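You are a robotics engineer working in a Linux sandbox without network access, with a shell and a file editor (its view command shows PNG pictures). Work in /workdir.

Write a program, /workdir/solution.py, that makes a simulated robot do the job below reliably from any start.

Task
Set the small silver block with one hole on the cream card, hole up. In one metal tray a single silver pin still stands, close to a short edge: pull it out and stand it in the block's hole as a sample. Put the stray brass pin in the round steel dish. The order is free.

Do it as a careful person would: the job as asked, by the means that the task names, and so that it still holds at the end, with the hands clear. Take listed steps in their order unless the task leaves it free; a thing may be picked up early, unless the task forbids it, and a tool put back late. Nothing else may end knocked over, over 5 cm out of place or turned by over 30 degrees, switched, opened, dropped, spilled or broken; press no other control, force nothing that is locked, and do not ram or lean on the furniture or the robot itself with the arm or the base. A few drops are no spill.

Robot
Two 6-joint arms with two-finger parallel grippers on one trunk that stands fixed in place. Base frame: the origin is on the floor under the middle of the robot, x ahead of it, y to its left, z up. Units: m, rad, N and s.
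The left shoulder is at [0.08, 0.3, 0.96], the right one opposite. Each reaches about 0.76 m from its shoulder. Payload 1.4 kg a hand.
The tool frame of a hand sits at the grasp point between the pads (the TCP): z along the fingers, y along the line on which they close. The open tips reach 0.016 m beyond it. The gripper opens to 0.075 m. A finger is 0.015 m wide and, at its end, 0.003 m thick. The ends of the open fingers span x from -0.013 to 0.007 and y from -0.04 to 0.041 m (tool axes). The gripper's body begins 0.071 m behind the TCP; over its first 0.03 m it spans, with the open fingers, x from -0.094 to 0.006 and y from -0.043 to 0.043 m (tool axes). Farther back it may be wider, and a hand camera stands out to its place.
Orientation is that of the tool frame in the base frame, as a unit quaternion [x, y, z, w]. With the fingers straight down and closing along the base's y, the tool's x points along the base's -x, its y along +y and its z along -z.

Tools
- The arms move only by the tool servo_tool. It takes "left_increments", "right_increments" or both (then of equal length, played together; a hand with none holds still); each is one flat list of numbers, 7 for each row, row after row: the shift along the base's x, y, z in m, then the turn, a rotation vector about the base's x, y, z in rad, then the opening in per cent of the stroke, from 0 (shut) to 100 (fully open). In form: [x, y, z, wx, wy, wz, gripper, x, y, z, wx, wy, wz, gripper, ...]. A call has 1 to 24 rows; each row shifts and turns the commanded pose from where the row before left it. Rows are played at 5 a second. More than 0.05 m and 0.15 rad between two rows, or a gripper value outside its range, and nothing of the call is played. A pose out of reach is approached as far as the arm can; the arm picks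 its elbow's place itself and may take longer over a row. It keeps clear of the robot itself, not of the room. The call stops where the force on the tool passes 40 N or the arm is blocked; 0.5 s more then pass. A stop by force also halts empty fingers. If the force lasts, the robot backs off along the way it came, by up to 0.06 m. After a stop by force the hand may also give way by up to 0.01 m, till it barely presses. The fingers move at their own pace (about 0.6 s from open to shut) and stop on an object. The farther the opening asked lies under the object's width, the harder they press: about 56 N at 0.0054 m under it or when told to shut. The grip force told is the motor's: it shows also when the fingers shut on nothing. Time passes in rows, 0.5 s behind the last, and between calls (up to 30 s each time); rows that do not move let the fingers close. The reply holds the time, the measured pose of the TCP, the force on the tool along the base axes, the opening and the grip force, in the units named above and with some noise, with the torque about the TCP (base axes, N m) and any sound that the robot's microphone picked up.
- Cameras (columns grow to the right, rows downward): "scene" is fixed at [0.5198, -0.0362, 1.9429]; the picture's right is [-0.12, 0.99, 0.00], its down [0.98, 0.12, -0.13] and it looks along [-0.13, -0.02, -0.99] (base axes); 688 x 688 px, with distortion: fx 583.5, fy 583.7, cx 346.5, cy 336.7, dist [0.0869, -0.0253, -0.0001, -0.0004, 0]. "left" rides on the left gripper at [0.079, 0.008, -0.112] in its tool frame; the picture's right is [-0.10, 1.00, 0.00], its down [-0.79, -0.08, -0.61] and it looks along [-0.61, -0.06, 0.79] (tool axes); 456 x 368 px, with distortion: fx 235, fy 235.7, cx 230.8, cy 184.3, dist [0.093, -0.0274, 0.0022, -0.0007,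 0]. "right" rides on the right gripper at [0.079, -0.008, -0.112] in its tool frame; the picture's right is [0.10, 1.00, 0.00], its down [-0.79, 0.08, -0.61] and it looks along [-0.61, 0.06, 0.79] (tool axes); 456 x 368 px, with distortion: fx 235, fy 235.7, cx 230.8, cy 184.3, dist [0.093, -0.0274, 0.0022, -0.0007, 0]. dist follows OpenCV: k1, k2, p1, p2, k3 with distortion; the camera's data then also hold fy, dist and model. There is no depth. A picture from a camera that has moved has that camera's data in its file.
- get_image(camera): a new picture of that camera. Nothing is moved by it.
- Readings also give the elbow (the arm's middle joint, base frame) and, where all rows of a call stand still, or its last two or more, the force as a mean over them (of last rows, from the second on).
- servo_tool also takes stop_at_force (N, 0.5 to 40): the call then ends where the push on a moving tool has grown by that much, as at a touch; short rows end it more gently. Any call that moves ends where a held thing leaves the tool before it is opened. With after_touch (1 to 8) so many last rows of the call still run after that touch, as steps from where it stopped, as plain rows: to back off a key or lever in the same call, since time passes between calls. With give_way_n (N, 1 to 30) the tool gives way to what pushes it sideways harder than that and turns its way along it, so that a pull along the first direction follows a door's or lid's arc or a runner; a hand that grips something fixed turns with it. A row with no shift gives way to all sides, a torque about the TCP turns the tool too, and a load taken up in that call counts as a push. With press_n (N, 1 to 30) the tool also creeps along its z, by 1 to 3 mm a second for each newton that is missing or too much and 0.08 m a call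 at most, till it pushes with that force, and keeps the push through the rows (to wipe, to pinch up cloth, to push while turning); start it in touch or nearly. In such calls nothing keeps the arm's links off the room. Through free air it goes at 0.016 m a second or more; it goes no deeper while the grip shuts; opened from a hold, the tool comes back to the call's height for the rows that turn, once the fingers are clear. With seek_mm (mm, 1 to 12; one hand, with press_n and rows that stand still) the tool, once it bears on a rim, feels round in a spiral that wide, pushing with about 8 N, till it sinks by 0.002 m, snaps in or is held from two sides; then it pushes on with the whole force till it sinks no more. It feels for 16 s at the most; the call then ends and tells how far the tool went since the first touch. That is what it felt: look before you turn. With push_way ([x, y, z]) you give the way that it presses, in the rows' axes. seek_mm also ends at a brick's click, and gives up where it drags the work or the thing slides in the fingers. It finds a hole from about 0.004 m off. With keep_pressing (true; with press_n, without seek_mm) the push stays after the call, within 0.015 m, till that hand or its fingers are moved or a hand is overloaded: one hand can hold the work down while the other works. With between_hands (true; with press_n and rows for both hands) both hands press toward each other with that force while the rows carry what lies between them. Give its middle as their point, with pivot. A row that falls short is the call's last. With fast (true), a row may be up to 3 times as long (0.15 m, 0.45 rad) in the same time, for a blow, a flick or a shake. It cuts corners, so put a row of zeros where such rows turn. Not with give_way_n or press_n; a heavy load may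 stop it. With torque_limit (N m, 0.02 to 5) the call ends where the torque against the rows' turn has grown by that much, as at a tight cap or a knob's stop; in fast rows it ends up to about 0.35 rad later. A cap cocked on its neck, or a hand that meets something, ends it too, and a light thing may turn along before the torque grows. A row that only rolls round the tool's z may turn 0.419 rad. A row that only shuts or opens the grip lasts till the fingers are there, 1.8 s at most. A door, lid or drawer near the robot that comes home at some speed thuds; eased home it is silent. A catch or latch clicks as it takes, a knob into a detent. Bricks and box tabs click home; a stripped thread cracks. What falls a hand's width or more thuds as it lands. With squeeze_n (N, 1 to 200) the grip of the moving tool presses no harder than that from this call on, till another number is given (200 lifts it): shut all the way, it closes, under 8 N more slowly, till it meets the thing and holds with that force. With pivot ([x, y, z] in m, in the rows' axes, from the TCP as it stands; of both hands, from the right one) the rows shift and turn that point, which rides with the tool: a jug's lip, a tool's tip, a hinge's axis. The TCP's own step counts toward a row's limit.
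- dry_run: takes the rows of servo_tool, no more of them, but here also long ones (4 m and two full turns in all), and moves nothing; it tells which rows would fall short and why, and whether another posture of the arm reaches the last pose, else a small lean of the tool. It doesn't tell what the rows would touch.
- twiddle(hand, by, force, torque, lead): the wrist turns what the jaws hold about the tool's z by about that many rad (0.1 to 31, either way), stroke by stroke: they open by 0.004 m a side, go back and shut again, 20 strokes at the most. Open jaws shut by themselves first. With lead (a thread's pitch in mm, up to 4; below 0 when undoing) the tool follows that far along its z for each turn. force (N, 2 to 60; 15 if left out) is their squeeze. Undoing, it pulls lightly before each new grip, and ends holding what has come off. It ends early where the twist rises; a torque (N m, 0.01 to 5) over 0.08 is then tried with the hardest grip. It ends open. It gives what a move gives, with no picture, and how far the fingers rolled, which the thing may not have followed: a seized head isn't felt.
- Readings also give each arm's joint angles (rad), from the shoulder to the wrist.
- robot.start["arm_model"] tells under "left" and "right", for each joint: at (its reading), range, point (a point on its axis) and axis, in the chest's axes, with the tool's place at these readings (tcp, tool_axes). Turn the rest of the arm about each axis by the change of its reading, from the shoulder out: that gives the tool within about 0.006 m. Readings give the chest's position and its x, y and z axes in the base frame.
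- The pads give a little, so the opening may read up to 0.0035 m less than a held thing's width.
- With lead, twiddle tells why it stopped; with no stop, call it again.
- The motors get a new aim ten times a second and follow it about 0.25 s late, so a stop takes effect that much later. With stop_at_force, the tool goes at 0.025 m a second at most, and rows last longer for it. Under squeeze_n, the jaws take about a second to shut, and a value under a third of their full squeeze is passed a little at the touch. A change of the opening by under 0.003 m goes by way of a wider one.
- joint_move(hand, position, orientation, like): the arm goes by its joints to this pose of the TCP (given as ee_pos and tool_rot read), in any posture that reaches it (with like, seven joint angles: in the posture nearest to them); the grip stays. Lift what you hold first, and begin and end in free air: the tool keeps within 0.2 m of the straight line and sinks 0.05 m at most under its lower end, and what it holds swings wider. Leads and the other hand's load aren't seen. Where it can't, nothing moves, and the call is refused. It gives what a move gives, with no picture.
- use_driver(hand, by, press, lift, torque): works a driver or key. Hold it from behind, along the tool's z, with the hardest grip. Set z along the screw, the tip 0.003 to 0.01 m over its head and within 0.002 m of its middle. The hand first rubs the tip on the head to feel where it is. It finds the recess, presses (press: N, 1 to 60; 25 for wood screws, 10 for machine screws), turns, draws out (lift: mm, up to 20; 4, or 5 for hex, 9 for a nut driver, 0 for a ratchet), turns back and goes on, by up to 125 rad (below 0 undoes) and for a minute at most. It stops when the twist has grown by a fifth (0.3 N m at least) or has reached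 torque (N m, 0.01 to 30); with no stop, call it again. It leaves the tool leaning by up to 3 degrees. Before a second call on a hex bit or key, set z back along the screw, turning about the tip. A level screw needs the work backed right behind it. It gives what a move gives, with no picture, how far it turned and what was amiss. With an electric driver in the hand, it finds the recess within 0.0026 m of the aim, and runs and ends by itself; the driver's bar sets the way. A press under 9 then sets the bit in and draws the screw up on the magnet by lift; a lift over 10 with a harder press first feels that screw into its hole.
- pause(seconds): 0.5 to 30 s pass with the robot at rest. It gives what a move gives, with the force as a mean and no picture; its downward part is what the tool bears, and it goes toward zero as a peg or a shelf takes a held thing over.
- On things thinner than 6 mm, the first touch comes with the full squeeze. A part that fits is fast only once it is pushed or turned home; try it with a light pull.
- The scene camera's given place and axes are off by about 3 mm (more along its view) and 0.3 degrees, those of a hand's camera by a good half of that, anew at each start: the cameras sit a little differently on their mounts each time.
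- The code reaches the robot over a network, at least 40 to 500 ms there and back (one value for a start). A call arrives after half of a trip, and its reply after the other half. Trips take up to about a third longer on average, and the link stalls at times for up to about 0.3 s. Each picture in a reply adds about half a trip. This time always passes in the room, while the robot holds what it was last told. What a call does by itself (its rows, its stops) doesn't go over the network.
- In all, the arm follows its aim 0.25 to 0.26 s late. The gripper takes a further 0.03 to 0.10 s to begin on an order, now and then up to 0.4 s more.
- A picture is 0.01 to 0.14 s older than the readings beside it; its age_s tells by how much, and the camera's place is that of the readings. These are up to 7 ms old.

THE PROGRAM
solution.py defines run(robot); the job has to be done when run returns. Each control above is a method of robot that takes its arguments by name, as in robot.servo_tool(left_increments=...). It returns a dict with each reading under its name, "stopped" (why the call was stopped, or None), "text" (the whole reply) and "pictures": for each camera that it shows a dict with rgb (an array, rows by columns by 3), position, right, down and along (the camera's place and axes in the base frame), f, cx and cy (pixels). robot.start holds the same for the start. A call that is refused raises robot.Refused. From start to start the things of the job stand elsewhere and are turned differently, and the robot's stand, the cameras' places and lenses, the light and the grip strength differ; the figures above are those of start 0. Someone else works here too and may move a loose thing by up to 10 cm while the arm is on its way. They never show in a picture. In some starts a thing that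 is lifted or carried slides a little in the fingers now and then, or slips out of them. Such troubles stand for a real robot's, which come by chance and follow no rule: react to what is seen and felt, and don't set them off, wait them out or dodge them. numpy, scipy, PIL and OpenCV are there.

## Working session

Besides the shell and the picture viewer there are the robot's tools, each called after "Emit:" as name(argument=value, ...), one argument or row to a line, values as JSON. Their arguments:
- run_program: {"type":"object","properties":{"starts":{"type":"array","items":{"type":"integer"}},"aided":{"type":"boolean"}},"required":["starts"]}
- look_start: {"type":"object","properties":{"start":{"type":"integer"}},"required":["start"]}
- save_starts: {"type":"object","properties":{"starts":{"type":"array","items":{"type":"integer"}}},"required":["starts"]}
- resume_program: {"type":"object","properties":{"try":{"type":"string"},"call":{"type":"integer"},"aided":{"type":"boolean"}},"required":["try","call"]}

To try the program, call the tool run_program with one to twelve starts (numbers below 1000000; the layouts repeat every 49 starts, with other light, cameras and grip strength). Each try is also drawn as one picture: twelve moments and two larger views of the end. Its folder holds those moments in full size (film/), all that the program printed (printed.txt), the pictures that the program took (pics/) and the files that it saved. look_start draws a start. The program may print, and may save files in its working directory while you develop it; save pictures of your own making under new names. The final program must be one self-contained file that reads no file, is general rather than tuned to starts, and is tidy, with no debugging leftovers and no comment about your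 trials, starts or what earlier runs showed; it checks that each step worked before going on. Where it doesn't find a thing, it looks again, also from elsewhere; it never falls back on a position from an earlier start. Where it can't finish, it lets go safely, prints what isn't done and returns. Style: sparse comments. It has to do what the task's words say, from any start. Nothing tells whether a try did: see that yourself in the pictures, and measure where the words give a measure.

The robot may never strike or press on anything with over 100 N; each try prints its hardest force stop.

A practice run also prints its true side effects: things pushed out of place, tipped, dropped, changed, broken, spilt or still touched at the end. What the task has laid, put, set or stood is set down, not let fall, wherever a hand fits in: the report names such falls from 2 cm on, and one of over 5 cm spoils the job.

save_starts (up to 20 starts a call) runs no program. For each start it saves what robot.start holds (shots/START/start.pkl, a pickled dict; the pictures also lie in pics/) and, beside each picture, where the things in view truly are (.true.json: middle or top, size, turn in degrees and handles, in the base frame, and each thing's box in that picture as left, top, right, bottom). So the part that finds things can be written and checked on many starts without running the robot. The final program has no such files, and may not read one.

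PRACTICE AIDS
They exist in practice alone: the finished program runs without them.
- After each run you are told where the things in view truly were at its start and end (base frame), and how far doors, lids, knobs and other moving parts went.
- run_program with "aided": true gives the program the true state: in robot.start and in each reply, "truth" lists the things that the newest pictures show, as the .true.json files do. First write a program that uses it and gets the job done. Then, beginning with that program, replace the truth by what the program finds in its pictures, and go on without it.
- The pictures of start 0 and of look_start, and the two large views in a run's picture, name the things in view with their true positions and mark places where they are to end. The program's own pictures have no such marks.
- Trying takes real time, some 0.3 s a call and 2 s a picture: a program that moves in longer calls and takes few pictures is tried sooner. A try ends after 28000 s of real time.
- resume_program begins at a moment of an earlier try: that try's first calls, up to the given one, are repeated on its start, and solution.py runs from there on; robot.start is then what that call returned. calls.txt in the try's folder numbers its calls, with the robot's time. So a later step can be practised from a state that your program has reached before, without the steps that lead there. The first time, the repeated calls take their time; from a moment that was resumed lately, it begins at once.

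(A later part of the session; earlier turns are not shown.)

View /workdir/tmp/m.png

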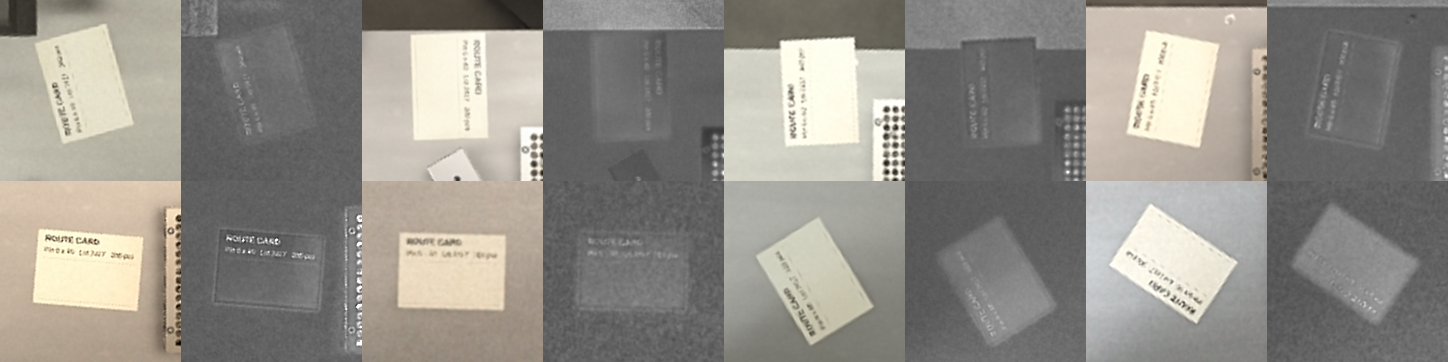

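```bash
cd /workdir; ls; ls src tmp runs; cat src/a_base.py
```

```text
parts
pics
runs
shots
solution.py
src
start0
tmp
runs:
004_start0
005_start0
005_start3
005_start7
006_start7
007_start7
008_start0
008_start1
008_start7

src:
a_base.py
b_tray.py
c_find.py
d_arm.py
z_shim.py

tmp:
a.png
cal.pkl
cal.py
cal2.py
exp1.py
exp2.py
exp3.py
f.py
f2.py
kin.py
lib.py
m.png
m0.png
m1.png
mont.py
s1.py
s2.py
s3.py
show.py
v0.py
z.png
"""Stands the silver pin in the block, sets the block on the card, and puts the brass pin in the dish."""
import copy
from dataclasses import dataclass
from functools import cached_property

import cv2
import numpy as np
from scipy import ndimage
from scipy.optimize import least_squares, minimize
from scipy.spatial import cKDTree
from scipy.spatial.transform import Rotation

DEG = np.pi / 180
UP = np.array([0.0, 0.0, 1.0])

BENCH = 0.900
TRAY_TOP = BENCH + 0.019
TRAY_SIZE = np.array([0.142, 0.192])
GRID = np.array([15, 20])
PITCH = 0.0087
BLOCK_TOP = BENCH + 0.024
BLOCK_SIZE = np.array([0.050, 0.040])
HOLE_RADIUS = 0.0035
HOLE_DEPTH = 0.020
CARD_SIZE = np.array([0.105, 0.074])
DISH_RADIUS = 0.044
DISH_RIM = BENCH + 0.035
DISH_FLOOR = BENCH + 0.004
PIN_RADIUS = 0.003
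PIN_LENGTH = 0.040
PIN_PROUD = 0.024

STROKE = 0.075
FINGERTIPS = np.array([[0.005, -0.0385, 0.016], [0.005, 0.0385, 0.016]])


class Trouble(Exception):
    """A step did not work out."""


# ---------------------------------------------------------------- geometry

def rot(vector):
    return cv2.Rodrigues(np.asarray(vector, float))[0]


def rotvec(R):
    return Rotation.from_matrix(R).as_rotvec()


def norm(a):
    return np.linalg.norm(a, axis=-1)


def wrap(angle, period=2 * np.pi):
    return (angle + period / 2) % period - period / 2


def heading(yaw):
    return np.array([np.cos(yaw), np.sin(yaw), 0.0])


def at_height(xy, z):
    xy = np.asarray(xy, float)[..., :2]
    return np.concatenate([xy, np.broadcast_to(z, xy.shape[:-1])[..., None]], -1)


def tool_axes(yaw, tilt):
    """Jaws closing level and across `yaw`, fingers swung out from straight down by `tilt`."""
    return rot(UP * yaw) @ rot([0, -tilt, 0]) @ np.diag([-1.0, 1.0, -1.0])


@dataclass
class Thing:
    place: np.ndarray
    yaw: float = 0.0

    def world(self, local):
        return self.place + at_height(local, 0.0) @ rot(UP * self.yaw).T

    def local(self, points):
        return (at_height(points, 0.0) - self.place) @ rot(UP * self.yaw)[:, :2]


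# ---------------------------------------------------------------- pictures

def blur(image, sigma):
    return cv2.GaussianBlur(image, (0, 0), sigma)


def sample(image, uv):
    return ndimage.map_coordinates(image, [uv[..., 1], uv[..., 0]], order=1, mode="nearest")


def peaks(score, floor, size):
    """Local maxima as sub-pixel (row, column), strongest first, and their values."""
    top = (score == cv2.dilate(score, np.ones((size, size)))) & (score > floor)
    top[[0, -1]] = top[:, [0, -1]] = False
    i, j = np.nonzero(top)
    mid = score[i, j]
    shift = [0.5 * (a - b) / (a + b - 2 * mid - 1e-9)
             for a, b in ((score[i - 1, j], score[i + 1, j]), (score[i, j - 1], score[i, j + 1]))]
    order = np.argsort(-mid)
    return np.c_[i + shift[0], j + shift[1]][order], mid[order]


class View:
    """One picture with the pose of its camera."""

    def __init__(self, picture):
        self.rgb = np.asarray(picture["rgb"], np.float32)
        self.shade = np.log(self.rgb.mean(2) + 12)
        self.p = np.array(picture["position"], float)
        axes = np.array([picture["right"], picture["down"], picture["along"]])
        self.R = Rotation.from_matrix(axes.T).as_matrix()
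        self.focal = np.array([picture["f"], picture.get("fy", picture["f"])])
        self.centre = np.array([picture["cx"], picture["cy"]])
        self.dist = np.array(picture.get("dist", np.zeros(5)), float)
        self.free = np.pad(np.ones(np.array(self.shade.shape) - 4, np.float32), 2)

    def distort(self, xy):
        k1, k2, p1, p2, k3 = self.dist
        x, y = np.moveaxis(np.clip(xy, -1.3, 1.3), -1, 0)
        r = np.minimum(x * x + y * y, 2.0)
        skew = np.stack([2 * p1 * x * y + p2 * (r + 2 * x * x), p1 * (r + 2 * y * y) + 2 * p2 * x * y], -1)
        return xy * (1 + r * (k1 + r * (k2 + r * k3)))[..., None] + skew

    def project(self, points):
        c = (np.asarray(points) - self.p) @ self.R
        return self.distort(c[..., :2] / np.maximum(c[..., 2:], 1e-4)) * self.focal + self.centre

    def ray(self, uv):
        xy = seen = (np.asarray(uv) - self.centre) / self.focal
        for _ in range(8):
            xy = xy + seen - self.distort(xy)
        way = at_height(xy, 1.0) @ self.R.T
        return way / norm(way)[..., None]

    def locate(self, uv, z):
        way = self.ray(uv)
        return self.p + way * ((z - self.p[2]) / np.minimum(way[..., 2], -1e-3))[..., None]

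    def shows(self, points):
        return sample(self.free, self.project(np.atleast_2d(points))) > 0.99


class Plan:
    """A view redrawn from straight above on a level plane; rows run along x, columns along y."""

    def __init__(self, view, centre, half, step):
        count = (np.broadcast_to(half, 2) / step).astype(int)
        self.view, self.step, self.z = view, step, centre[2]
        self.origin = np.asarray(centre[:2]) - count * step
        self.points = self.world(np.stack(np.indices(2 * count + 1), -1))
        self.uv = view.project(self.points).astype(np.float32)
        self.shade = self.redraw(view.shade)
        self.free = self.redraw(view.free) > 0.99

    def redraw(self, image):
        return cv2.remap(image, self.uv, None, cv2.INTER_CUBIC, borderMode=cv2.BORDER_REPLICATE)

    def world(self, cells):
        return at_height(self.origin + np.asarray(cells) * self.step, self.z)

    def dark_spots(self, floor):
        """Places of dark spots of a pin hole's size, and their contrast."""
        score = blur(self.shade, 0.0035 / self.step) - blur(self.shade, 0.0018 / self.step)
        size = int(0.002 / self.step) * 2 + 1
        score[cv2.erode(self.free.astype(np.uint8), np.ones((2 * size - 1,) * 2)) == 0] = 0
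        cells, contrast = peaks(score, floor, size)
        return self.world(cells), contrast
```

```bash
cd /workdir; cat src/b_tray.py src/c_find.py
```

```text
# ---------------------------------------------------------------- the tray

TRAY_HOLES = (np.stack(np.indices(GRID), -1) - (GRID - 1) / 2) * PITCH


def warp(H, cells):
    q = at_height(cells, 1.0) @ H.T
    return q[..., :2] / q[..., 2:]


def grow_lattice(spots, yaw):
    """The largest hole lattice among the spots: its cells, their spots and the map between both."""
    best = np.zeros((0, 2), int), np.zeros((0, 2)), np.eye(3)
    if len(spots) < 30:
        return best
    tree = cKDTree(spots)
    axes = rot(UP * yaw)[:2, :2].T * PITCH
    steps = [(spots[tree.query(spots + a)[1]] - spots[tree.query(spots - a)[1]]) / 2 for a in axes]
    misfit = sum(tree.query(spots + i * steps[0] + j * steps[1])[0] for i in (-1, 0, 1) for j in (-1, 0, 1))
    misfit += sum(norm(step - a) > 0.35 * PITCH for step, a in zip(steps, axes))
    for seed in np.argsort(misfit)[:5]:
        H = np.array([[*steps[0][seed], 0], [*steps[1][seed], 0], [*spots[seed], 1]]).T
        for reach in (1, 2, 3, 4, 6, 8, 11, 15, 20, 20):
            cells = np.mgrid[-reach:reach + 1, -reach:reach + 1].reshape(2, -1).T
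            gap, index = tree.query(np.nan_to_num(warp(H, cells)))
            cells, hits = cells[gap < 0.17 * PITCH], spots[index[gap < 0.17 * PITCH]]
            if len(cells) < 7 or misfit[seed] > 1:
                break
            if reach < 3:
                H[:2] = np.linalg.lstsq(at_height(cells, 1.0), hits, rcond=None)[0].T
            else:
                H = cv2.findHomography(cells.astype(float), hits)[0]
            if H is None:
                break
            if len(cells) >= len(best[0]):
                best = cells, hits, H.copy()
    return best


def match_tray(spots, guess):
    """Pairs spots with the tray's holes; tells also whether the grid's edges left no doubt."""
    cells, hits, H = grow_lattice(spots[:, :2], guess.yaw)
    if len(cells) < 60:
        return None
    filled = np.zeros((81, 81), np.float32)
    filled[tuple((cells + 40).T)] = 1
    count = cv2.matchTemplate(filled, np.ones(GRID, np.float32), cv2.TM_CCORR)
    corners = np.stack(np.indices(count.shape), -1).reshape(-1, 2) - 40
    away = norm(warp(H, corners + (GRID - 1) / 2) - guess.place[:2])
    cells = cells - corners[np.argmax(count.ravel() - 1.5 * np.minimum(away / PITCH, 4))]
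    inside = ((cells >= 0) & (cells < GRID)).all(1)
    second, first = np.sort(count.ravel())[-2:]
    return TRAY_HOLES[tuple(cells[inside].T)], at_height(hits[inside], TRAY_TOP), first - second > 2.5


def fit_thing(local, points):
    a, b = local - local.mean(0), points[:, :2] - points[:, :2].mean(0)
    yaw = np.arctan2(np.sum(a[:, 0] * b[:, 1] - a[:, 1] * b[:, 0]), np.sum(a * b))
    return Thing(points.mean(0) - rot(UP * yaw) @ at_height(local.mean(0), 0.0), yaw)


def fit_camera(view, points, uv):
    """The view with its camera put where it sees the points at these pixels."""
    fitted = copy.copy(view)

    def misfit(x):
        fitted.p, fitted.R = view.p + 0.01 * x[:3], rot(0.05 * x[3:]) @ view.R
        return (fitted.project(points) - uv).ravel()

    misfit(least_squares(misfit, np.zeros(6), loss="soft_l1", f_scale=0.3).x)
    return fitted


# ---------------------------------------------------------------- outlines

def rectangle(size, pieces=(1, 1)):
    """Anticlockwise edge pieces, each as its two ends."""
    corners = np.array([[-1, -1], [1, -1], [1, 1], [-1, 1], [-1, -1]]) * size / 2
    stops = np.concatenate([np.linspace(corners[i], corners[i + 1], pieces[i % 2], endpoint=False)
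                            for i in range(4)])
    return np.stack([stops, np.roll(stops, -1, 0)], 1)


def ring(radius, count):
    angles = np.arange(count) * 2 * np.pi / count
    return radius * np.c_[np.cos(angles), np.sin(angles)]


def circle(radius, pieces):
    stops = ring(radius * (1 + (np.pi / pieces) ** 2 / 3), pieces)
    return np.stack([stops, np.roll(stops, -1, 0)], 1)


def yellowness(view):
    red, green, blue = np.moveaxis(view.rgb + 12, -1, 0)
    return np.log((red + green) / (2 * blue))


def edge_strength(view, pieces, image=None):
    """How plainly a step or a thin line runs along each piece; nan where the piece is hidden."""
    ends = view.project(pieces)
    along = ends[..., 1, :] - ends[..., 0, :]
    across = along[..., ::-1] * [1, -1] / (norm(along)[..., None] + 1e-9)
    uv = ends[..., :1, :] + np.linspace(0.08, 0.92, 10)[:, None] * along[..., None, :]
    offsets = np.arange(-3, 3.1, 0.75)
    strip = uv[..., None, :] + offsets[:, None] * across[..., None, None, :]
    profile = sample(view.shade if image is None else image, strip).mean(-2)
    window = np.exp(-offsets ** 2 / 4)
    wave = np.exp(1j * offsets)
    gabor = window * (wave - wave @ window / window.sum())
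    strength = np.abs(profile @ gabor) / np.abs(gabor.imag).sum() * 2
    return np.where(sample(view.free, uv).min(-1) > 0.99, strength, np.nan)


def support(strength, scale=0.1):
    return np.nan_to_num(strength / (strength + scale), nan=0.25).mean(-1)


def climb(score, steps):
    """The offsets from zero, searched with these first steps, at which the score is highest."""
    simplex = np.vstack([np.zeros(len(steps)), np.eye(len(steps))]) - 0.25
    found = minimize(lambda x: -score(x * steps), simplex[0], method="Nelder-Mead",
                     options={"initial_simplex": simplex, "xatol": 0.03, "fatol": 1e-3, "maxfev": 250})
    return found.x * steps, -found.fun


def shifted(thing, x):
    return Thing(thing.place + [x[0], x[1], 0.0], thing.yaw + (x[2] if len(x) > 2 else 0.0))


def block_edges(view, block):
    top = block.world(rectangle(BLOCK_SIZE, (2, 2)))
    facing = np.sum(np.cross(top[:, 1] - top[:, 0], UP) * (view.p - top[:, 0]), 1) > 0.2 * norm(view.p - block.place)
    drop = UP * (BLOCK_TOP - BENCH)
    edges = [top, top[facing] - drop]
    if view.p[2] - block.place[2] < 0.8 * norm(view.p - block.place):
        corners = top[::2, 0][facing[::2] | np.roll(facing[::2], 1)]
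        edges.append(np.stack([corners, corners - drop], 1))
    return np.concatenate(edges)


def top_marks(view, block):
    """How much the middle of the block's top stands out, and how uneven the rest of it is."""
    around = np.concatenate([ring(radius, 16) for radius in (0.010, 0.0125, 0.015)])
    middle = np.concatenate([ring(radius, 8) for radius in (0.001, 0.0025, 0.004)])
    shade = sample(view.shade, view.project(block.world(around)))
    plane = np.linalg.lstsq(at_height(around, 1.0), shade, rcond=None)[0]
    mark = np.abs(sample(view.shade, view.project(block.world(middle))) - plane[2])
    return np.sort(mark)[-4:].mean(), np.percentile(np.abs(shade - at_height(around, 1.0) @ plane), 75)


class Scene:
    """What the overhead camera shows of the bench."""

    STEP = 0.002
    TURNS = 24

    def __init__(self, picture):
        self.view = View(picture)
        self.plan = Plan(self.view, np.array([0.55, -0.05, TRAY_TOP]), [0.28, 0.63], self.STEP)

    def lines(self, image):
        """For each direction, the step in the image across a short line, left side minus right."""
        image = blur(image, 0.7)
        down, right = np.gradient(image)
        maps = []
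        for angle in np.arange(self.TURNS) * np.pi / self.TURNS:
            c, s = np.cos(angle), np.sin(angle)
            x, y = np.mgrid[-6:7, -6:7]
            kernel = np.exp(-(y * c - x * s) ** 2 / 0.8) * (np.hypot(x, y) < 6.2)
            maps.append(3 * cv2.filter2D((c * right - s * down).astype(np.float32), -1, kernel / kernel.sum()))
        return np.array(maps + [-m for m in maps])

    def search(self, maps, pieces, z, turns, count):
        """The likeliest places of an outline."""
        scores = np.zeros((turns, *maps.shape[1:]), np.float32)
        for turn, score in enumerate(scores):
            for a, b in Thing(np.zeros(3), turn * np.pi / self.TURNS).world(pieces)[..., :2]:
                way = round(np.arctan2(*(b - a)[::-1]) / np.pi * self.TURNS) % len(maps)
                score += np.roll(maps[way], -np.round((a + b) / 2 / self.STEP).astype(int), (0, 1))
        cells = peaks(scores.max(0) * self.plan.free, 0, 5)[0][:count]
        yaws = scores.argmax(0)[tuple(np.round(cells).astype(int).T)] * np.pi / self.TURNS
        return [Thing(*found) for found in zip(self.view.locate(self.view.project(self.plan.world(cells)), z), yaws)]

    @cached_property
    def edges(self):
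        strength = np.abs(self.lines(self.plan.shade)[:self.TURNS])
        strength = np.maximum(strength - 0.5 * strength.max(0), 0) * 2
        strength = np.array([cv2.dilate(m, np.ones((2, 2))) for m in strength])
        return strength / (strength + 0.08)

    @cached_property
    def spots(self):
        return Plan(self.view, self.plan.points.mean((0, 1)), [0.28, 0.63], 0.001).dark_spots(0.03)[0]

    @cached_property
    def tray(self):
        spots = self.spots
        tree = cKDTree(spots)
        spots = spots[tree.query_ball_point(spots, 2.5 * PITCH, return_length=True) >= 7]
        pairs = cKDTree(spots).query_pairs(1.15 * PITCH, output_type="ndarray")
        links = spots[pairs[:, 0]] - spots[pairs[:, 1]]
        yaw = np.angle(np.sum(np.exp(4j * np.arctan2(links[:, 1], links[:, 0])))) / 4
        matches = [match_tray(spots, Thing(np.zeros(3), yaw + turn)) for turn in (0, np.pi / 2)]
        matches = [m for m in matches if m and m[2] and len(m[0]) > 170]
        return fit_thing(*max(matches, key=lambda m: len(m[0]))[:2]) if matches else None

    @cached_property
    def block(self):
        view, best = self.view, (0.0, None)
        for guess in self.search(self.edges, rectangle(BLOCK_SIZE, (2, 2)), BLOCK_TOP, self.TURNS, 30):
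            if top_marks(view, guess)[1] > 0.12:
                continue
            x, score = climb(lambda x: support(edge_strength(view, block_edges(view, shifted(guess, x)))),
                             np.array([0.002, 0.002, 0.08]))
            block = shifted(guess, x)
            mark, rough = top_marks(view, block)
            note("  block?", block.place, score, mark, rough)
            if score > 0.3 and mark > 0.1 + 3 * rough and score > best[0]:
                best = score, block
        return best[1]

    @cached_property
    def card(self):
        view, best = self.view, (0.0, None)
        tint = yellowness(view) + 0.25 * view.shade
        steps = np.maximum(self.lines(self.plan.redraw(tint)), 0)
        outline = rectangle(CARD_SIZE, (4, 3))
        for guess in self.search(steps / (steps + 0.06), outline, BENCH, self.TURNS, 4):
            x, score = climb(lambda x: support(edge_strength(view, shifted(guess, x).world(outline), tint), 0.06),
                             np.array([0.002, 0.002, 0.05]))
            card = shifted(guess, x)
            inner, outer = (sample(blur(yellowness(view), 1.2), view.project(card.world(rectangle(size, (4, 3)).mean(1))))
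                            for size in (CARD_SIZE - 0.009, CARD_SIZE + 0.009))
            note("  card?", card.place, score, np.percentile(inner - outer, 35))
            if score > 0.35 and np.percentile(inner - outer, 35) > 0.02 and score > best[0]:
                best = score, card
        return best[1]

    @cached_property
    def dish(self):
        view, best = self.view, (0.0, None)
        for guess in self.search(self.edges, circle(DISH_RADIUS, 16), DISH_RIM, 1, 10):
            x, score = climb(lambda x: support(edge_strength(view, shifted(guess, x).world(circle(DISH_RADIUS, 20)))),
                             np.array([0.002, 0.002]))
            dish = shifted(guess, x)
            inner, outer = (np.log(np.median([sample(c, view.project(dish.world(ring(radius, 24)))) + 12
                                              for c in np.moveaxis(view.rgb, -1, 0)], 1))
                            for radius in (0.03, 0.062))
            note("  dish?", dish.place, score, np.ptp(inner - outer))
            if score > 0.45 and np.ptp(inner - outer) < 0.3 and score > best[0]:
                best = score, dish
        return best[1]

    @cached_property
    def brass(self):
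        return find_brass(self.view, self.plan.points.mean((0, 1)) + UP * PIN_RADIUS, [0.28, 0.63], 0.001)


def find_brass(view, centre, half, step):
    """The brass pin lying with its axis at the height of `centre`."""
    plan = Plan(view, centre, half, step)
    tint = blur(plan.redraw(yellowness(view)), 0.0008 / step)
    tint = (tint - np.median(tint[plan.free])) * plan.free if plan.free.any() else tint * 0
    redness = plan.redraw(np.log((view.rgb[..., 0] + 12) / (view.rgb[..., 1] + 12)))
    redness -= np.median(redness)
    labels, _ = ndimage.label(tint > 0.25)
    best = 0.0, None
    for label, box in enumerate(ndimage.find_objects(labels), 1):
        patch = tint[box] * (labels[box] == label)
        core = patch > 0.45 * np.percentile(patch[patch > 0], 90)
        points = plan.points[box][core]
        if len(points) * step ** 2 < 6e-5:
            continue
        axis = np.linalg.svd(points - points.mean(0), full_matrices=False)[2][0]
        pin = Thing(points.mean(0), np.arctan2(axis[1], axis[0]))
        low, high = np.percentile(pin.local(points), [1, 99], axis=0)
        length, width = high - low
        strength = patch[core].mean()
        note("  brass?", pin.place, length * 1e3, width * 1e3, strength, redness[box][core].mean())
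        if 0.022 < length < 0.056 and width < 0.022 and redness[box][core].mean() < 0.55 * strength and strength > best[0]:
            best = strength, Thing(pin.world([(low[0] + high[0]) / 2, 0]), pin.yaw)
    return best[1]
```

```bash
cd /workdir; cat src/d_arm.py src/z_shim.py tmp/exp1.py tmp/lib.py tmp/s2.py tmp/show.py
```

```text
# ---------------------------------------------------------------- the arms

class Chain:
    """Kinematics of one arm, from the model that the robot gives."""

    def __init__(self, start, hand):
        model, chest = start["arm_model"][hand], np.array(start["chest position"])
        self.used = [i for i, axis in enumerate(model["axis"]) if np.any(axis)]
        self.home = np.array(model["at"])[self.used]
        self.limits = np.array(model["range"])[self.used]
        self.points = np.array(model["point"])[self.used] + chest
        axes = np.array(model["axis"])[self.used]
        self.axes = axes / norm(axes)[:, None]
        self.tcp = np.array(model["tcp"]) + chest
        self.R = Rotation.from_matrix(np.array(model["tool_axes"]).T).as_matrix()
        upper, fore = np.diff(self.points[1:4], axis=0)
        self.straight = self.home[2] - np.arccos(upper @ fore / norm(upper) / norm(fore))

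    def forward(self, q):
        R, shift, axes, points = np.eye(3), np.zeros(3), np.empty((6, 3)), np.empty((6, 3))
        for i, (axis, point, angle) in enumerate(zip(self.axes, self.points, q - self.home)):
            axes[i], points[i] = R @ axis, R @ point + shift
            R = R @ rot(axis * angle)
            shift = points[i] - R @ point
        return R @ self.tcp + shift, R @ self.R, axes, points

    def pose(self, q):
        return self.forward(q)[:2]

    def inverse(self, p, R, q):
        q = np.array(q, float)
        for _ in range(20):
            p0, R0, axes, points = self.forward(q)
            error = np.r_[p - p0, rotvec(R @ R0.T)]
            if np.abs(error).max() < 1e-5:
                return q
            J = np.vstack([np.cross(axes, p0 - points).T, axes.T])
            change = np.linalg.solve(J.T @ J + 1e-7 * np.eye(6), J.T @ error)
            q += change * min(1.0, 0.5 / np.abs(change).max())
            q[2] = max(q[2], self.straight + 0.04)
        return None

    def allows(self, q, margin=0.02, bend=0.15):
        return (q is not None and q[2] > self.straight + bend
                and np.all((q > self.limits[:, 0] + margin) & (q < self.limits[:, 1] - margin)))


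class Arm:
    """One arm. Its poses are true ones: readings corrected by what its camera has seen."""

    # Expected size of the errors in the joints' zeros, the arm's foot and the camera's axes.
    SPREAD = np.r_[np.array([0.7, 0.7, 0.7, 3, 2.5, 2.5]) * DEG, 0.01, 0.006, 0.01, [0.2 * DEG] * 3]

    def __init__(self, robot, hand):
        self.robot, self.hand, self.reply = robot, hand, robot.start
        self.chain = Chain(robot.start, hand)
        self.aim = self.chain.home.copy()
        self.grip = 100.0
        view = View(robot.start["pictures"][hand])
        self.mount_R = self.chain.R.T @ view.R
        self.mount_told = self.chain.R.T @ (view.p - self.chain.tcp)
        self.mount = self.mount_told.copy()
        self.errors, self.drift = np.zeros(12), np.zeros(3)
        self.sightings = []
        self.brightest = None

    def read(self, name):
        return np.array(self.reply[f"{self.hand}_{name}"], float)

    def joints_at(self, p, R):
        coarse = self.read("joint angles")[self.chain.used]
        fine = self.chain.inverse(p, R, coarse)
        return coarse if fine is None else fine

    def joints(self):
        return self.joints_at(self.read("ee_pos"), Rotation.from_quat(self.read("tool_rot")).as_matrix())

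    def pose(self, q=None):
        p, R = self.chain.pose((self.joints() if q is None else q) + self.errors[:6])
        return p + self.errors[6:9] + self.drift, R

    def solve(self, p, R, **margins):
        q = self.chain.inverse(p - self.errors[6:9] - self.drift, R, self.aim)
        q = None if q is None else q - self.errors[:6]
        return q if self.chain.allows(q, **margins) else None

    def bearing(self, place):
        away = place - self.chain.points[0]
        return np.arctan2(away[1], away[0])

    def look(self):
        view = View(self.robot.get_image(camera=self.hand)["pictures"][self.hand])
        R = view.R @ self.mount_R.T
        view.joints = self.joints_at(view.p - R @ self.mount_told, R)
        if self.read("opening") > STROKE - 0.001:
            self.brightest = view.shade if self.brightest is None else np.maximum(self.brightest, view.shade)
        return self.posed(view)

    def posed(self, view):
        p, R = self.pose(view.joints)
        view.p, view.R = p + R @ self.mount, R @ rot(self.errors[9:]) @ self.mount_R
        return view

    def tool_of(self, view):
        R = view.R @ (rot(self.errors[9:]) @ self.mount_R).T
        return view.p - R @ self.mount, R

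    def calibrate(self, view):
        """Fits the arm's errors to all views whose true pose is known, this one included."""
        self.sightings = [s for s in self.sightings if np.abs(s[0] - view.joints).max() > 0.05][-7:]
        self.sightings.append((view.joints, view.p, view.R))
        self.drift = np.zeros(3)

        def misfit(x):
            self.errors, rows = x * self.SPREAD, [x]
            for q, seen_p, seen_R in self.sightings:
                p, R = self.pose(q)
                rows.append(rotvec(seen_R @ (R @ rot(self.errors[9:]) @ self.mount_R).T) / (0.15 * DEG))
                rows.append((seen_p - p - R @ self.mount) / 0.0008)
            return np.concatenate(rows)

        self.drift = 0.0008 * misfit(least_squares(misfit, self.errors / self.SPREAD, max_nfev=4).x)[-3:]

    def seat_camera(self, view):
        """Finds the camera's true place on the hand from where it sees the open fingertips."""
        own = copy.copy(view)
        own.p, own.R = self.mount_told, self.mount_R
        tips = [find_fingertip(self.brightest, uv) for uv in own.project(FINGERTIPS)]
        if any(tip is None for tip in tips):
            return False

        def misfit(x):
            own.p = self.mount_told + 0.002 * x
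            return np.r_[(own.project(FINGERTIPS) - tips).ravel() / 0.3, x]

        self.mount = self.mount_told + 0.002 * least_squares(misfit, np.zeros(3)).x
        return True

    def play(self, path, **options):
        """Commands the postures one after another; tells why the arm stopped, if it did."""
        for first in range(0, len(path), 24):
            rows, (p, R) = [], self.chain.pose(self.aim)
            for q in path[first:first + 24]:
                next_p, next_R = self.chain.pose(q)
                rows += [*(next_p - p), *rotvec(next_R @ R.T), self.grip]
                p, R = next_p, next_R
            options[f"{self.hand}_increments"] = [float(x) for x in rows]
            self.reply = self.robot.servo_tool(**options)
            self.aim = np.array(q)
            stopped = self.reply["stopped"] or ("out of reach" if "out of reach" in self.reply["text"] else None)
            if stopped:
                self.aim = self.joints()
                return stopped
        return None

    def line(self, p, R, step):
        """Postures along the straight way to a pose, or along the joints' way where that is barred."""
        goal = self.solve(p, R)
        if goal is None:
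            raise Trouble("a place is out of reach")
        p0, R0 = self.pose(self.aim)
        turn = rotvec(R @ R0.T)
        count = int(max(norm(p - p0) / step, norm(turn) / 0.1, np.abs(goal - self.aim).max() / 0.13)) + 1
        parts = np.arange(1, count + 1) / count
        path = [self.solve(p0 + s * (p - p0), rot(s * turn) @ R0) for s in parts]
        if any(q is None for q in path):
            return list(np.linspace(self.aim, goal, 3 * count // 2 + 2)[1:])
        return path

    def move(self, p, R, step=0.025, **options):
        return self.play(self.line(p, R, step), **options)

    def jaws(self, width, **options):
        self.grip = float(np.clip(100 * width / STROKE, 0, 100))
        self.play([self.aim] * 2, **options)
        return float(self.read("opening"))


def find_fingertip(shade, near):
    """The point of a dark finger that rises from below in the picture."""
    zoom, size = 4, np.array([30, 32])
    corner = np.round(near).astype(int) - [15, 14]
    patch = np.exp(shade[corner[1]:corner[1] + size[1], corner[0]:corner[0] + size[0]])
    patch = cv2.resize(patch, None, fx=zoom, fy=zoom, interpolation=cv2.INTER_CUBIC)
    dark, light = np.percentile(patch[-6 * zoom:], 15), np.percentile(patch[:12 * zoom], 30)
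    labels, count = ndimage.label(patch < (dark + light) / 2)
    if light < 1.4 * dark or not labels[-1].any():
        return None
    rows, columns = np.nonzero(labels == np.argmax(np.bincount(labels[-1])[1:]) + 1)
    if rows.min() == 0:
        return None
    tip = np.array([columns[rows < rows.min() + 3 * zoom].mean(), rows.min()])
    return corner + (tip + 0.5) / zoom - 0.5




import pickle as _pickle
_LOG = []
class _Rec:
    def __init__(s, r): s._r = r; s.start = r.start; s.Refused = r.Refused
    def __getattr__(s, n):
        f = getattr(s._r, n)
        def g(**kw):
            r = f(**kw); _LOG.append((n, kw, r)); return r
        return g
def note(*a):
    print(f"[{len(_LOG)}]", *[np.round(x, 4) if isinstance(x, (np.ndarray, float)) else x for x in a], file=_notes, flush=True)
_run = run
def run(robot):
    global _notes
    _notes = open('notes.txt', 'w')
    np.set_printoptions(precision=4, suppress=True, linewidth=200)
    try: _run(_Rec(robot))
    finally: _pickle.dump((robot.start, _LOG), open('log.pkl', 'wb')); _notes.close()
def fix(arm,tray):
    view=arm.look()
    m=match_tray(Plan(view,tray.place,0.15,0.0006).dark_spots(0.04)[0],tray)
    if m is None: note('no tray'); return view
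    v=fit_camera(view,tray.world(m[0]),view.project(m[1])); arm.calibrate(v)
    note('fix',len(m[0]),m[2],(v.p-view.p)*1e3)
    return v
def reach(arm,p,yaw,tilt):
    while arm.solve(p,tool_axes(yaw,tilt),margin=.05,bend=.35) is None and tilt<1: tilt+=2*DEG
    return tool_axes(yaw,tilt)
def run(robot):
    T={t['name']:t for t in robot.start['truth']}
    tray=Thing(at_height(np.array(T['brass pin']['centre'])+[0.02,-0.03,0],TRAY_TOP))
    pin=tray.world(TRAY_HOLES[3,1]); blk=at_height(T['sample stand']['centre'],BLOCK_TOP)
    A,B=Arm(robot,'right'),Arm(robot,'left')
    for a in (A,B): a.move(at_height(a.pose()[0],1.02),tool_axes(0,10*DEG))
    for a,s in ((B,1),(A,-1)):
        for d,t in(([-.03,.05*s,.09],20),([-.04,.07*s,.06],25)):
            p=tray.place+d; a.move(p,reach(a,p,a.bearing(p),t*DEG)); v=fix(a,tray)
        note('seat',a.seat_camera(v),(a.mount-a.mount_told)*1e3); a.calibrate(v)
        if a is B:
            p=pin+[-.02,.12,.065]; B.move(p,reach(B,p,-80*DEG,35*DEG)); qb=B.aim
            B.move(p+[-.05,.15,.03],tool_axes(-40*DEG,30*DEG))
    G=np.array([-0.002,0,0.008])
    R=reach(A,pin+UP*0.06,A.bearing(pin),30*DEG); goal=pin+UP*0.017-R@G
    A.grip=40; A.move(goal+UP*0.025,R); fix(A,tray); A.move(goal,R,0.005)
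    for i in range(6):
        v=fix(A,tray); e=goal-A.tool_of(v)[0]; note('err',e*1e3,rotvec(R@A.tool_of(v)[1].T)/DEG)
        if np.abs(e).max()<0.0008: break
        A.move(A.pose(A.aim)[0]+0.8*e,R,0.002)
    B.move(*B.pose(qb)); fix(B,tray)
    note('open',A.jaws(0),A.read('finger_force')); fix(A,tray); fix(B,tray)
    note(A.move(A.pose(A.aim)[0]+UP*0.03,R,0.003),A.read('opening'),A.read('wrist_force')); fix(A,tray); fix(B,tray)
    B.move(B.pose()[0]+[-.05,.15,.03],tool_axes(-40*DEG,30*DEG))
    R2=rot(UP*(A.bearing(blk)-A.bearing(pin)))@R
    foot=R.T@(pin-UP*0.016-goal)
    A.move(blk+UP*0.015-R2@foot,R2); A.look(); robot.get_image(camera='scene')
    p0=A.pose(A.aim)[0]
    for ax in range(3):
        for k in [1,2,3,4,5,6,5,4,3,2,1,0,-1,-2,-3,-2,-1,0]:
            A.move(p0+np.eye(3)[ax]*k*0.001,R2); note('step',ax,k,((A.pose()[0]-p0)*1e3).round(1),((A.joints()-A.aim)*1e3).round(0),A.read('wrist_force'))
    A.move(blk+UP*0.006-R2@foot,R2); A.look()
    note(A.move(blk-UP*0.010-R2@foot,R2,0.001,stop_at_force=6)); A.look(); note(A.reply['text'])
import glob,pickle,json,sys,time
sys.path.insert(0,'/workdir/tmp')
from mont import mont
def note(*a):
    if VERBOSE: print(*a)
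VERBOSE=False
for _f in sorted(glob.glob('/workdir/src/[a-y]*.py')): exec(compile(open(_f).read(),_f,'exec'))
np.set_printoptions(precision=2,suppress=True,linewidth=200)
def shot(s):
    S=pickle.load(open(f'/workdir/shots/{s}/start.pkl','rb'))
    L=json.load(open(f'/workdir/shots/{s}/pics/000_scene.true.json'))['things']
    T={x['name']:x for x in L}; T['oily']=[x for x in L if x['name']=='oily pin']
    return S,T
def runlog(r): return pickle.load(open(glob.glob(f'/workdir/runs/{r}')[0]+'/log.pkl','rb'))
import lib
from lib import *
ss=[int(a) for a in sys.argv[1:]] or range(60); lib.VERBOSE=len(ss)<4
E={}
for s in ss:
    S,T=shot(s); t0=time.time(); sc=Scene(S['pictures']['scene']); out=[]
    T['tray']={'centre':np.array(T['brass pin']['centre'])+[.02,-.03,0],'yaw':0}; T['brass pin']['yaw']=90
    e0=np.zeros(2)
    for a,n in(('tray','tray'),('block','sample stand'),('card','route card'),('dish','steel dish'),('brass','brass pin')):
        o=getattr(sc,a)
        if o is None: out.append(a+' NONE'); continue
        e=(o.place-T[n]['centre'])[:2]*1e3-e0; y=0 if a=='dish' else wrap(o.yaw/DEG-T[n]['yaw'],180)
        if a=='tray': e0=e
        if (norm(e)>6 and a!='tray') or norm(e)>15 or abs(y)>4: out.append(f'{a} {e} {y:.0f}')
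        else: E.setdefault(a,[]).append([*e,y])
    if out: print(s,out)
print(time.time()-t0)
for a in E: print(a,len(E[a]),np.sqrt(np.mean(np.square(E[a]),0)))
import sys,pickle,glob; sys.path.insert(0,'/workdir/tmp')
from mont import *
# usage: show.py run first last [cols] [zoom] [x0 y0 x1 y1]
d=glob.glob(f'/workdir/runs/{sys.argv[1]}')[0]; S,L=pickle.load(open(d+'/log.pkl','rb'))
sel=None
if ',' in sys.argv[2]: sel=[int(x) for x in sys.argv[2].split(',') if x]; a,b=0,9999
else: a,b=int(sys.argv[2]),int(sys.argv[3])
cols=int(sys.argv[4]) if len(sys.argv)>4 else 3; z=float(sys.argv[5]) if len(sys.argv)>5 else 1
ims=[]
for i,(n,kw,r) in enumerate(L,1):
    if n=='get_image' and a<=i<=b and (sel is None or i in sel):
        c=kw['camera']; im=r['pictures'][c]['rgb'][...,::-1]
        if c=='scene':
            if sel is None: im=cv2.resize(im,(368,368),interpolation=cv2.INTER_AREA)
        else: im=im[::-1,::-1]
        if len(sys.argv)>6: x0,y0,x1,y1=map(int,sys.argv[6:10]); im=im[y0:y1,x0:x1]
        im=cv2.resize(np.ascontiguousarray(im),None,fx=z,fy=z,interpolation=cv2.INTER_CUBIC if z>=1 else cv2.INTER_AREA)
        cv2.putText(im,f'{i}{c[0]}',(3,16),0,.55,(0,255,255),2); ims.append(im)
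mont(ims,cols,'/workdir/tmp/m.png')
```

View /workdir/start0/pics/000_scene.png

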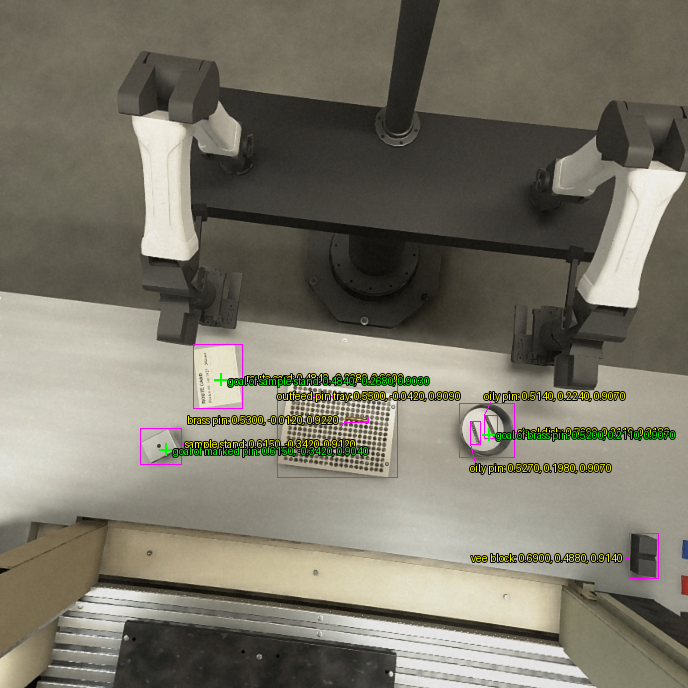

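```bash
cd /workdir; cat tmp/mont.py; cat tmp/s3.py; cat tmp/exp3.py; python -c "
import json;d=json.load(open('shots/0/pics/000_scene.true.json'))
for t in d['things']: print(t)"
```

```text
import cv2, numpy as np, sys
def mont(ims, cols, out):
    h=max(i.shape[0] for i in ims); w=max(i.shape[1] for i in ims)
    rows=(len(ims)+cols-1)//cols
    M=np.zeros((rows*h,cols*w,3),np.uint8)
    for k,i in enumerate(ims):
        M[(k//cols)*h:(k//cols)*h+i.shape[0],(k%cols)*w:(k%cols)*w+i.shape[1]]=i
    cv2.imwrite(out,M)
import lib
from lib import *
ims=[]
for s in (0,13,16,21,36,45,1,34):
    S,T=shot(s); sc=Scene(S['pictures']['scene']); v=sc.view
    P=Plan(v,at_height(T['route card']['centre'],BENCH),0.09,0.001)
    y=P.redraw(yellowness(v)); y=np.clip((y-np.median(y))*600+100,0,255).astype(np.uint8)
    ims+= [np.clip(P.redraw(v.rgb),0,255).astype(np.uint8)[...,::-1], np.dstack([y]*3)]
mont(ims,8,'/workdir/tmp/m.png')
def run(robot):
    A=Arm(robot,'right'); A.move(at_height(A.pose()[0],1.02),tool_axes(0,10*DEG))
    rng=np.random.default_rng(0)
    for x,tilt in((0.50,30),(0.60,30)):
        p0=np.array([x,-0.3,0.97]); R=tool_axes(0,tilt*DEG); A.move(p0,R)
        note('posture',A.aim/DEG)
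        D=np.array([6,12,-14,8,6,6])*1e-3
        for name in('plain','again','dith1','dith2','dith3'):
            E=[];Q=[]
            for i in range(9):
                p=p0+rng.normal(0,0.001,3); q=A.solve(p,R)
                if name=='plain': path=[q]
                if name=='again': path=[q-3*D,q-3*D,q-2*D,q-D,q]
                if name=='dith1': path=[q+D*a*(-1)**k for k,a in enumerate(np.linspace(2,0,10))]
                if name=='dith2': path=[q+D*a*(-1)**k for k,a in enumerate(np.linspace(1.6,0,9)) for _ in(0,1)]
                if name=='dith3': path=[q+D*a*(-1)**k for k,a in enumerate(np.linspace(2,0,20))]
                A.play(path); E.append((A.pose()[0]-p)*1e3); Q.append((A.joints()-q)*1e3)
            note(name,np.mean(E,0).round(2),np.std(E,0).round(2),np.mean(Q,0).round(1),np.std(Q,0).round(1))
{'name': 'sample stand', 'centre': [0.615, -0.342, 0.912], 'size': [0.05, 0.04, 0.024], 'yaw': -55.0, 'tilt': 0, 'foot_top_z': [0.9, 0.924], 'box': [140, 428, 181, 464]}
{'name': 'route card', 'centre': [0.484, -0.268, 0.9], 'size': [0.105, 0.074, 0.0], 'yaw': -165.0, 'tilt': 0, 'foot_top_z': [0.9, 0.9], 'box': [193, 344, 242, 408]}
{'name': 'sample stand hole', 'top': [0.615, -0.342, 0.904], 'size': [0.007, 0.007], 'yaw': -55.0}
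{'name': 'brass pin', 'centre': [0.53, -0.012, 0.922], 'size': [0.006, 0.006, 0.04], 'yaw': 0.0, 'tilt': 90, 'foot_top_z': [0.919, 0.925], 'box': [345, 417, 368, 422]}
{'name': 'steel dish', 'centre': [0.52, 0.211, 0.918], 'size': [0.09, 0.088, 0.035], 'yaw': 27.0, 'tilt': 0, 'foot_top_z': [0.9, 0.935], 'box': [459, 403, 514, 457]}
{'name': 'oily pin', 'centre': [0.514, 0.224, 0.907], 'size': [0.006, 0.006, 0.04], 'yaw': 119.0, 'tilt': 90, 'foot_top_z': [0.904, 0.91], 'box': [484, 415, 497, 438]}
{'name': 'oily pin', 'centre': [0.527, 0.198, 0.907], 'size': [0.006, 0.006, 0.04], 'yaw': 114.0, 'tilt': 90, 'foot_top_z': [0.904, 0.91], 'box': [470, 421, 480, 444]}
{'name': 'outfeed pin tray', 'centre': [0.55, -0.042, 0.909], 'size': [0.192, 0.142, 0.019], 'yaw': -90.0, 'tilt': 0, 'foot_top_z': [0.9, 0.919], 'box': [277, 381, 397, 477]}
{'name': 'vee block', 'centre': [0.69, 0.488, 0.914], 'size': [0.028, 0.06, 0.029], 'yaw': -90.0, 'tilt': 0, 'foot_top_z': [0.9, 0.929], 'box': [629, 533, 658, 578]}
```

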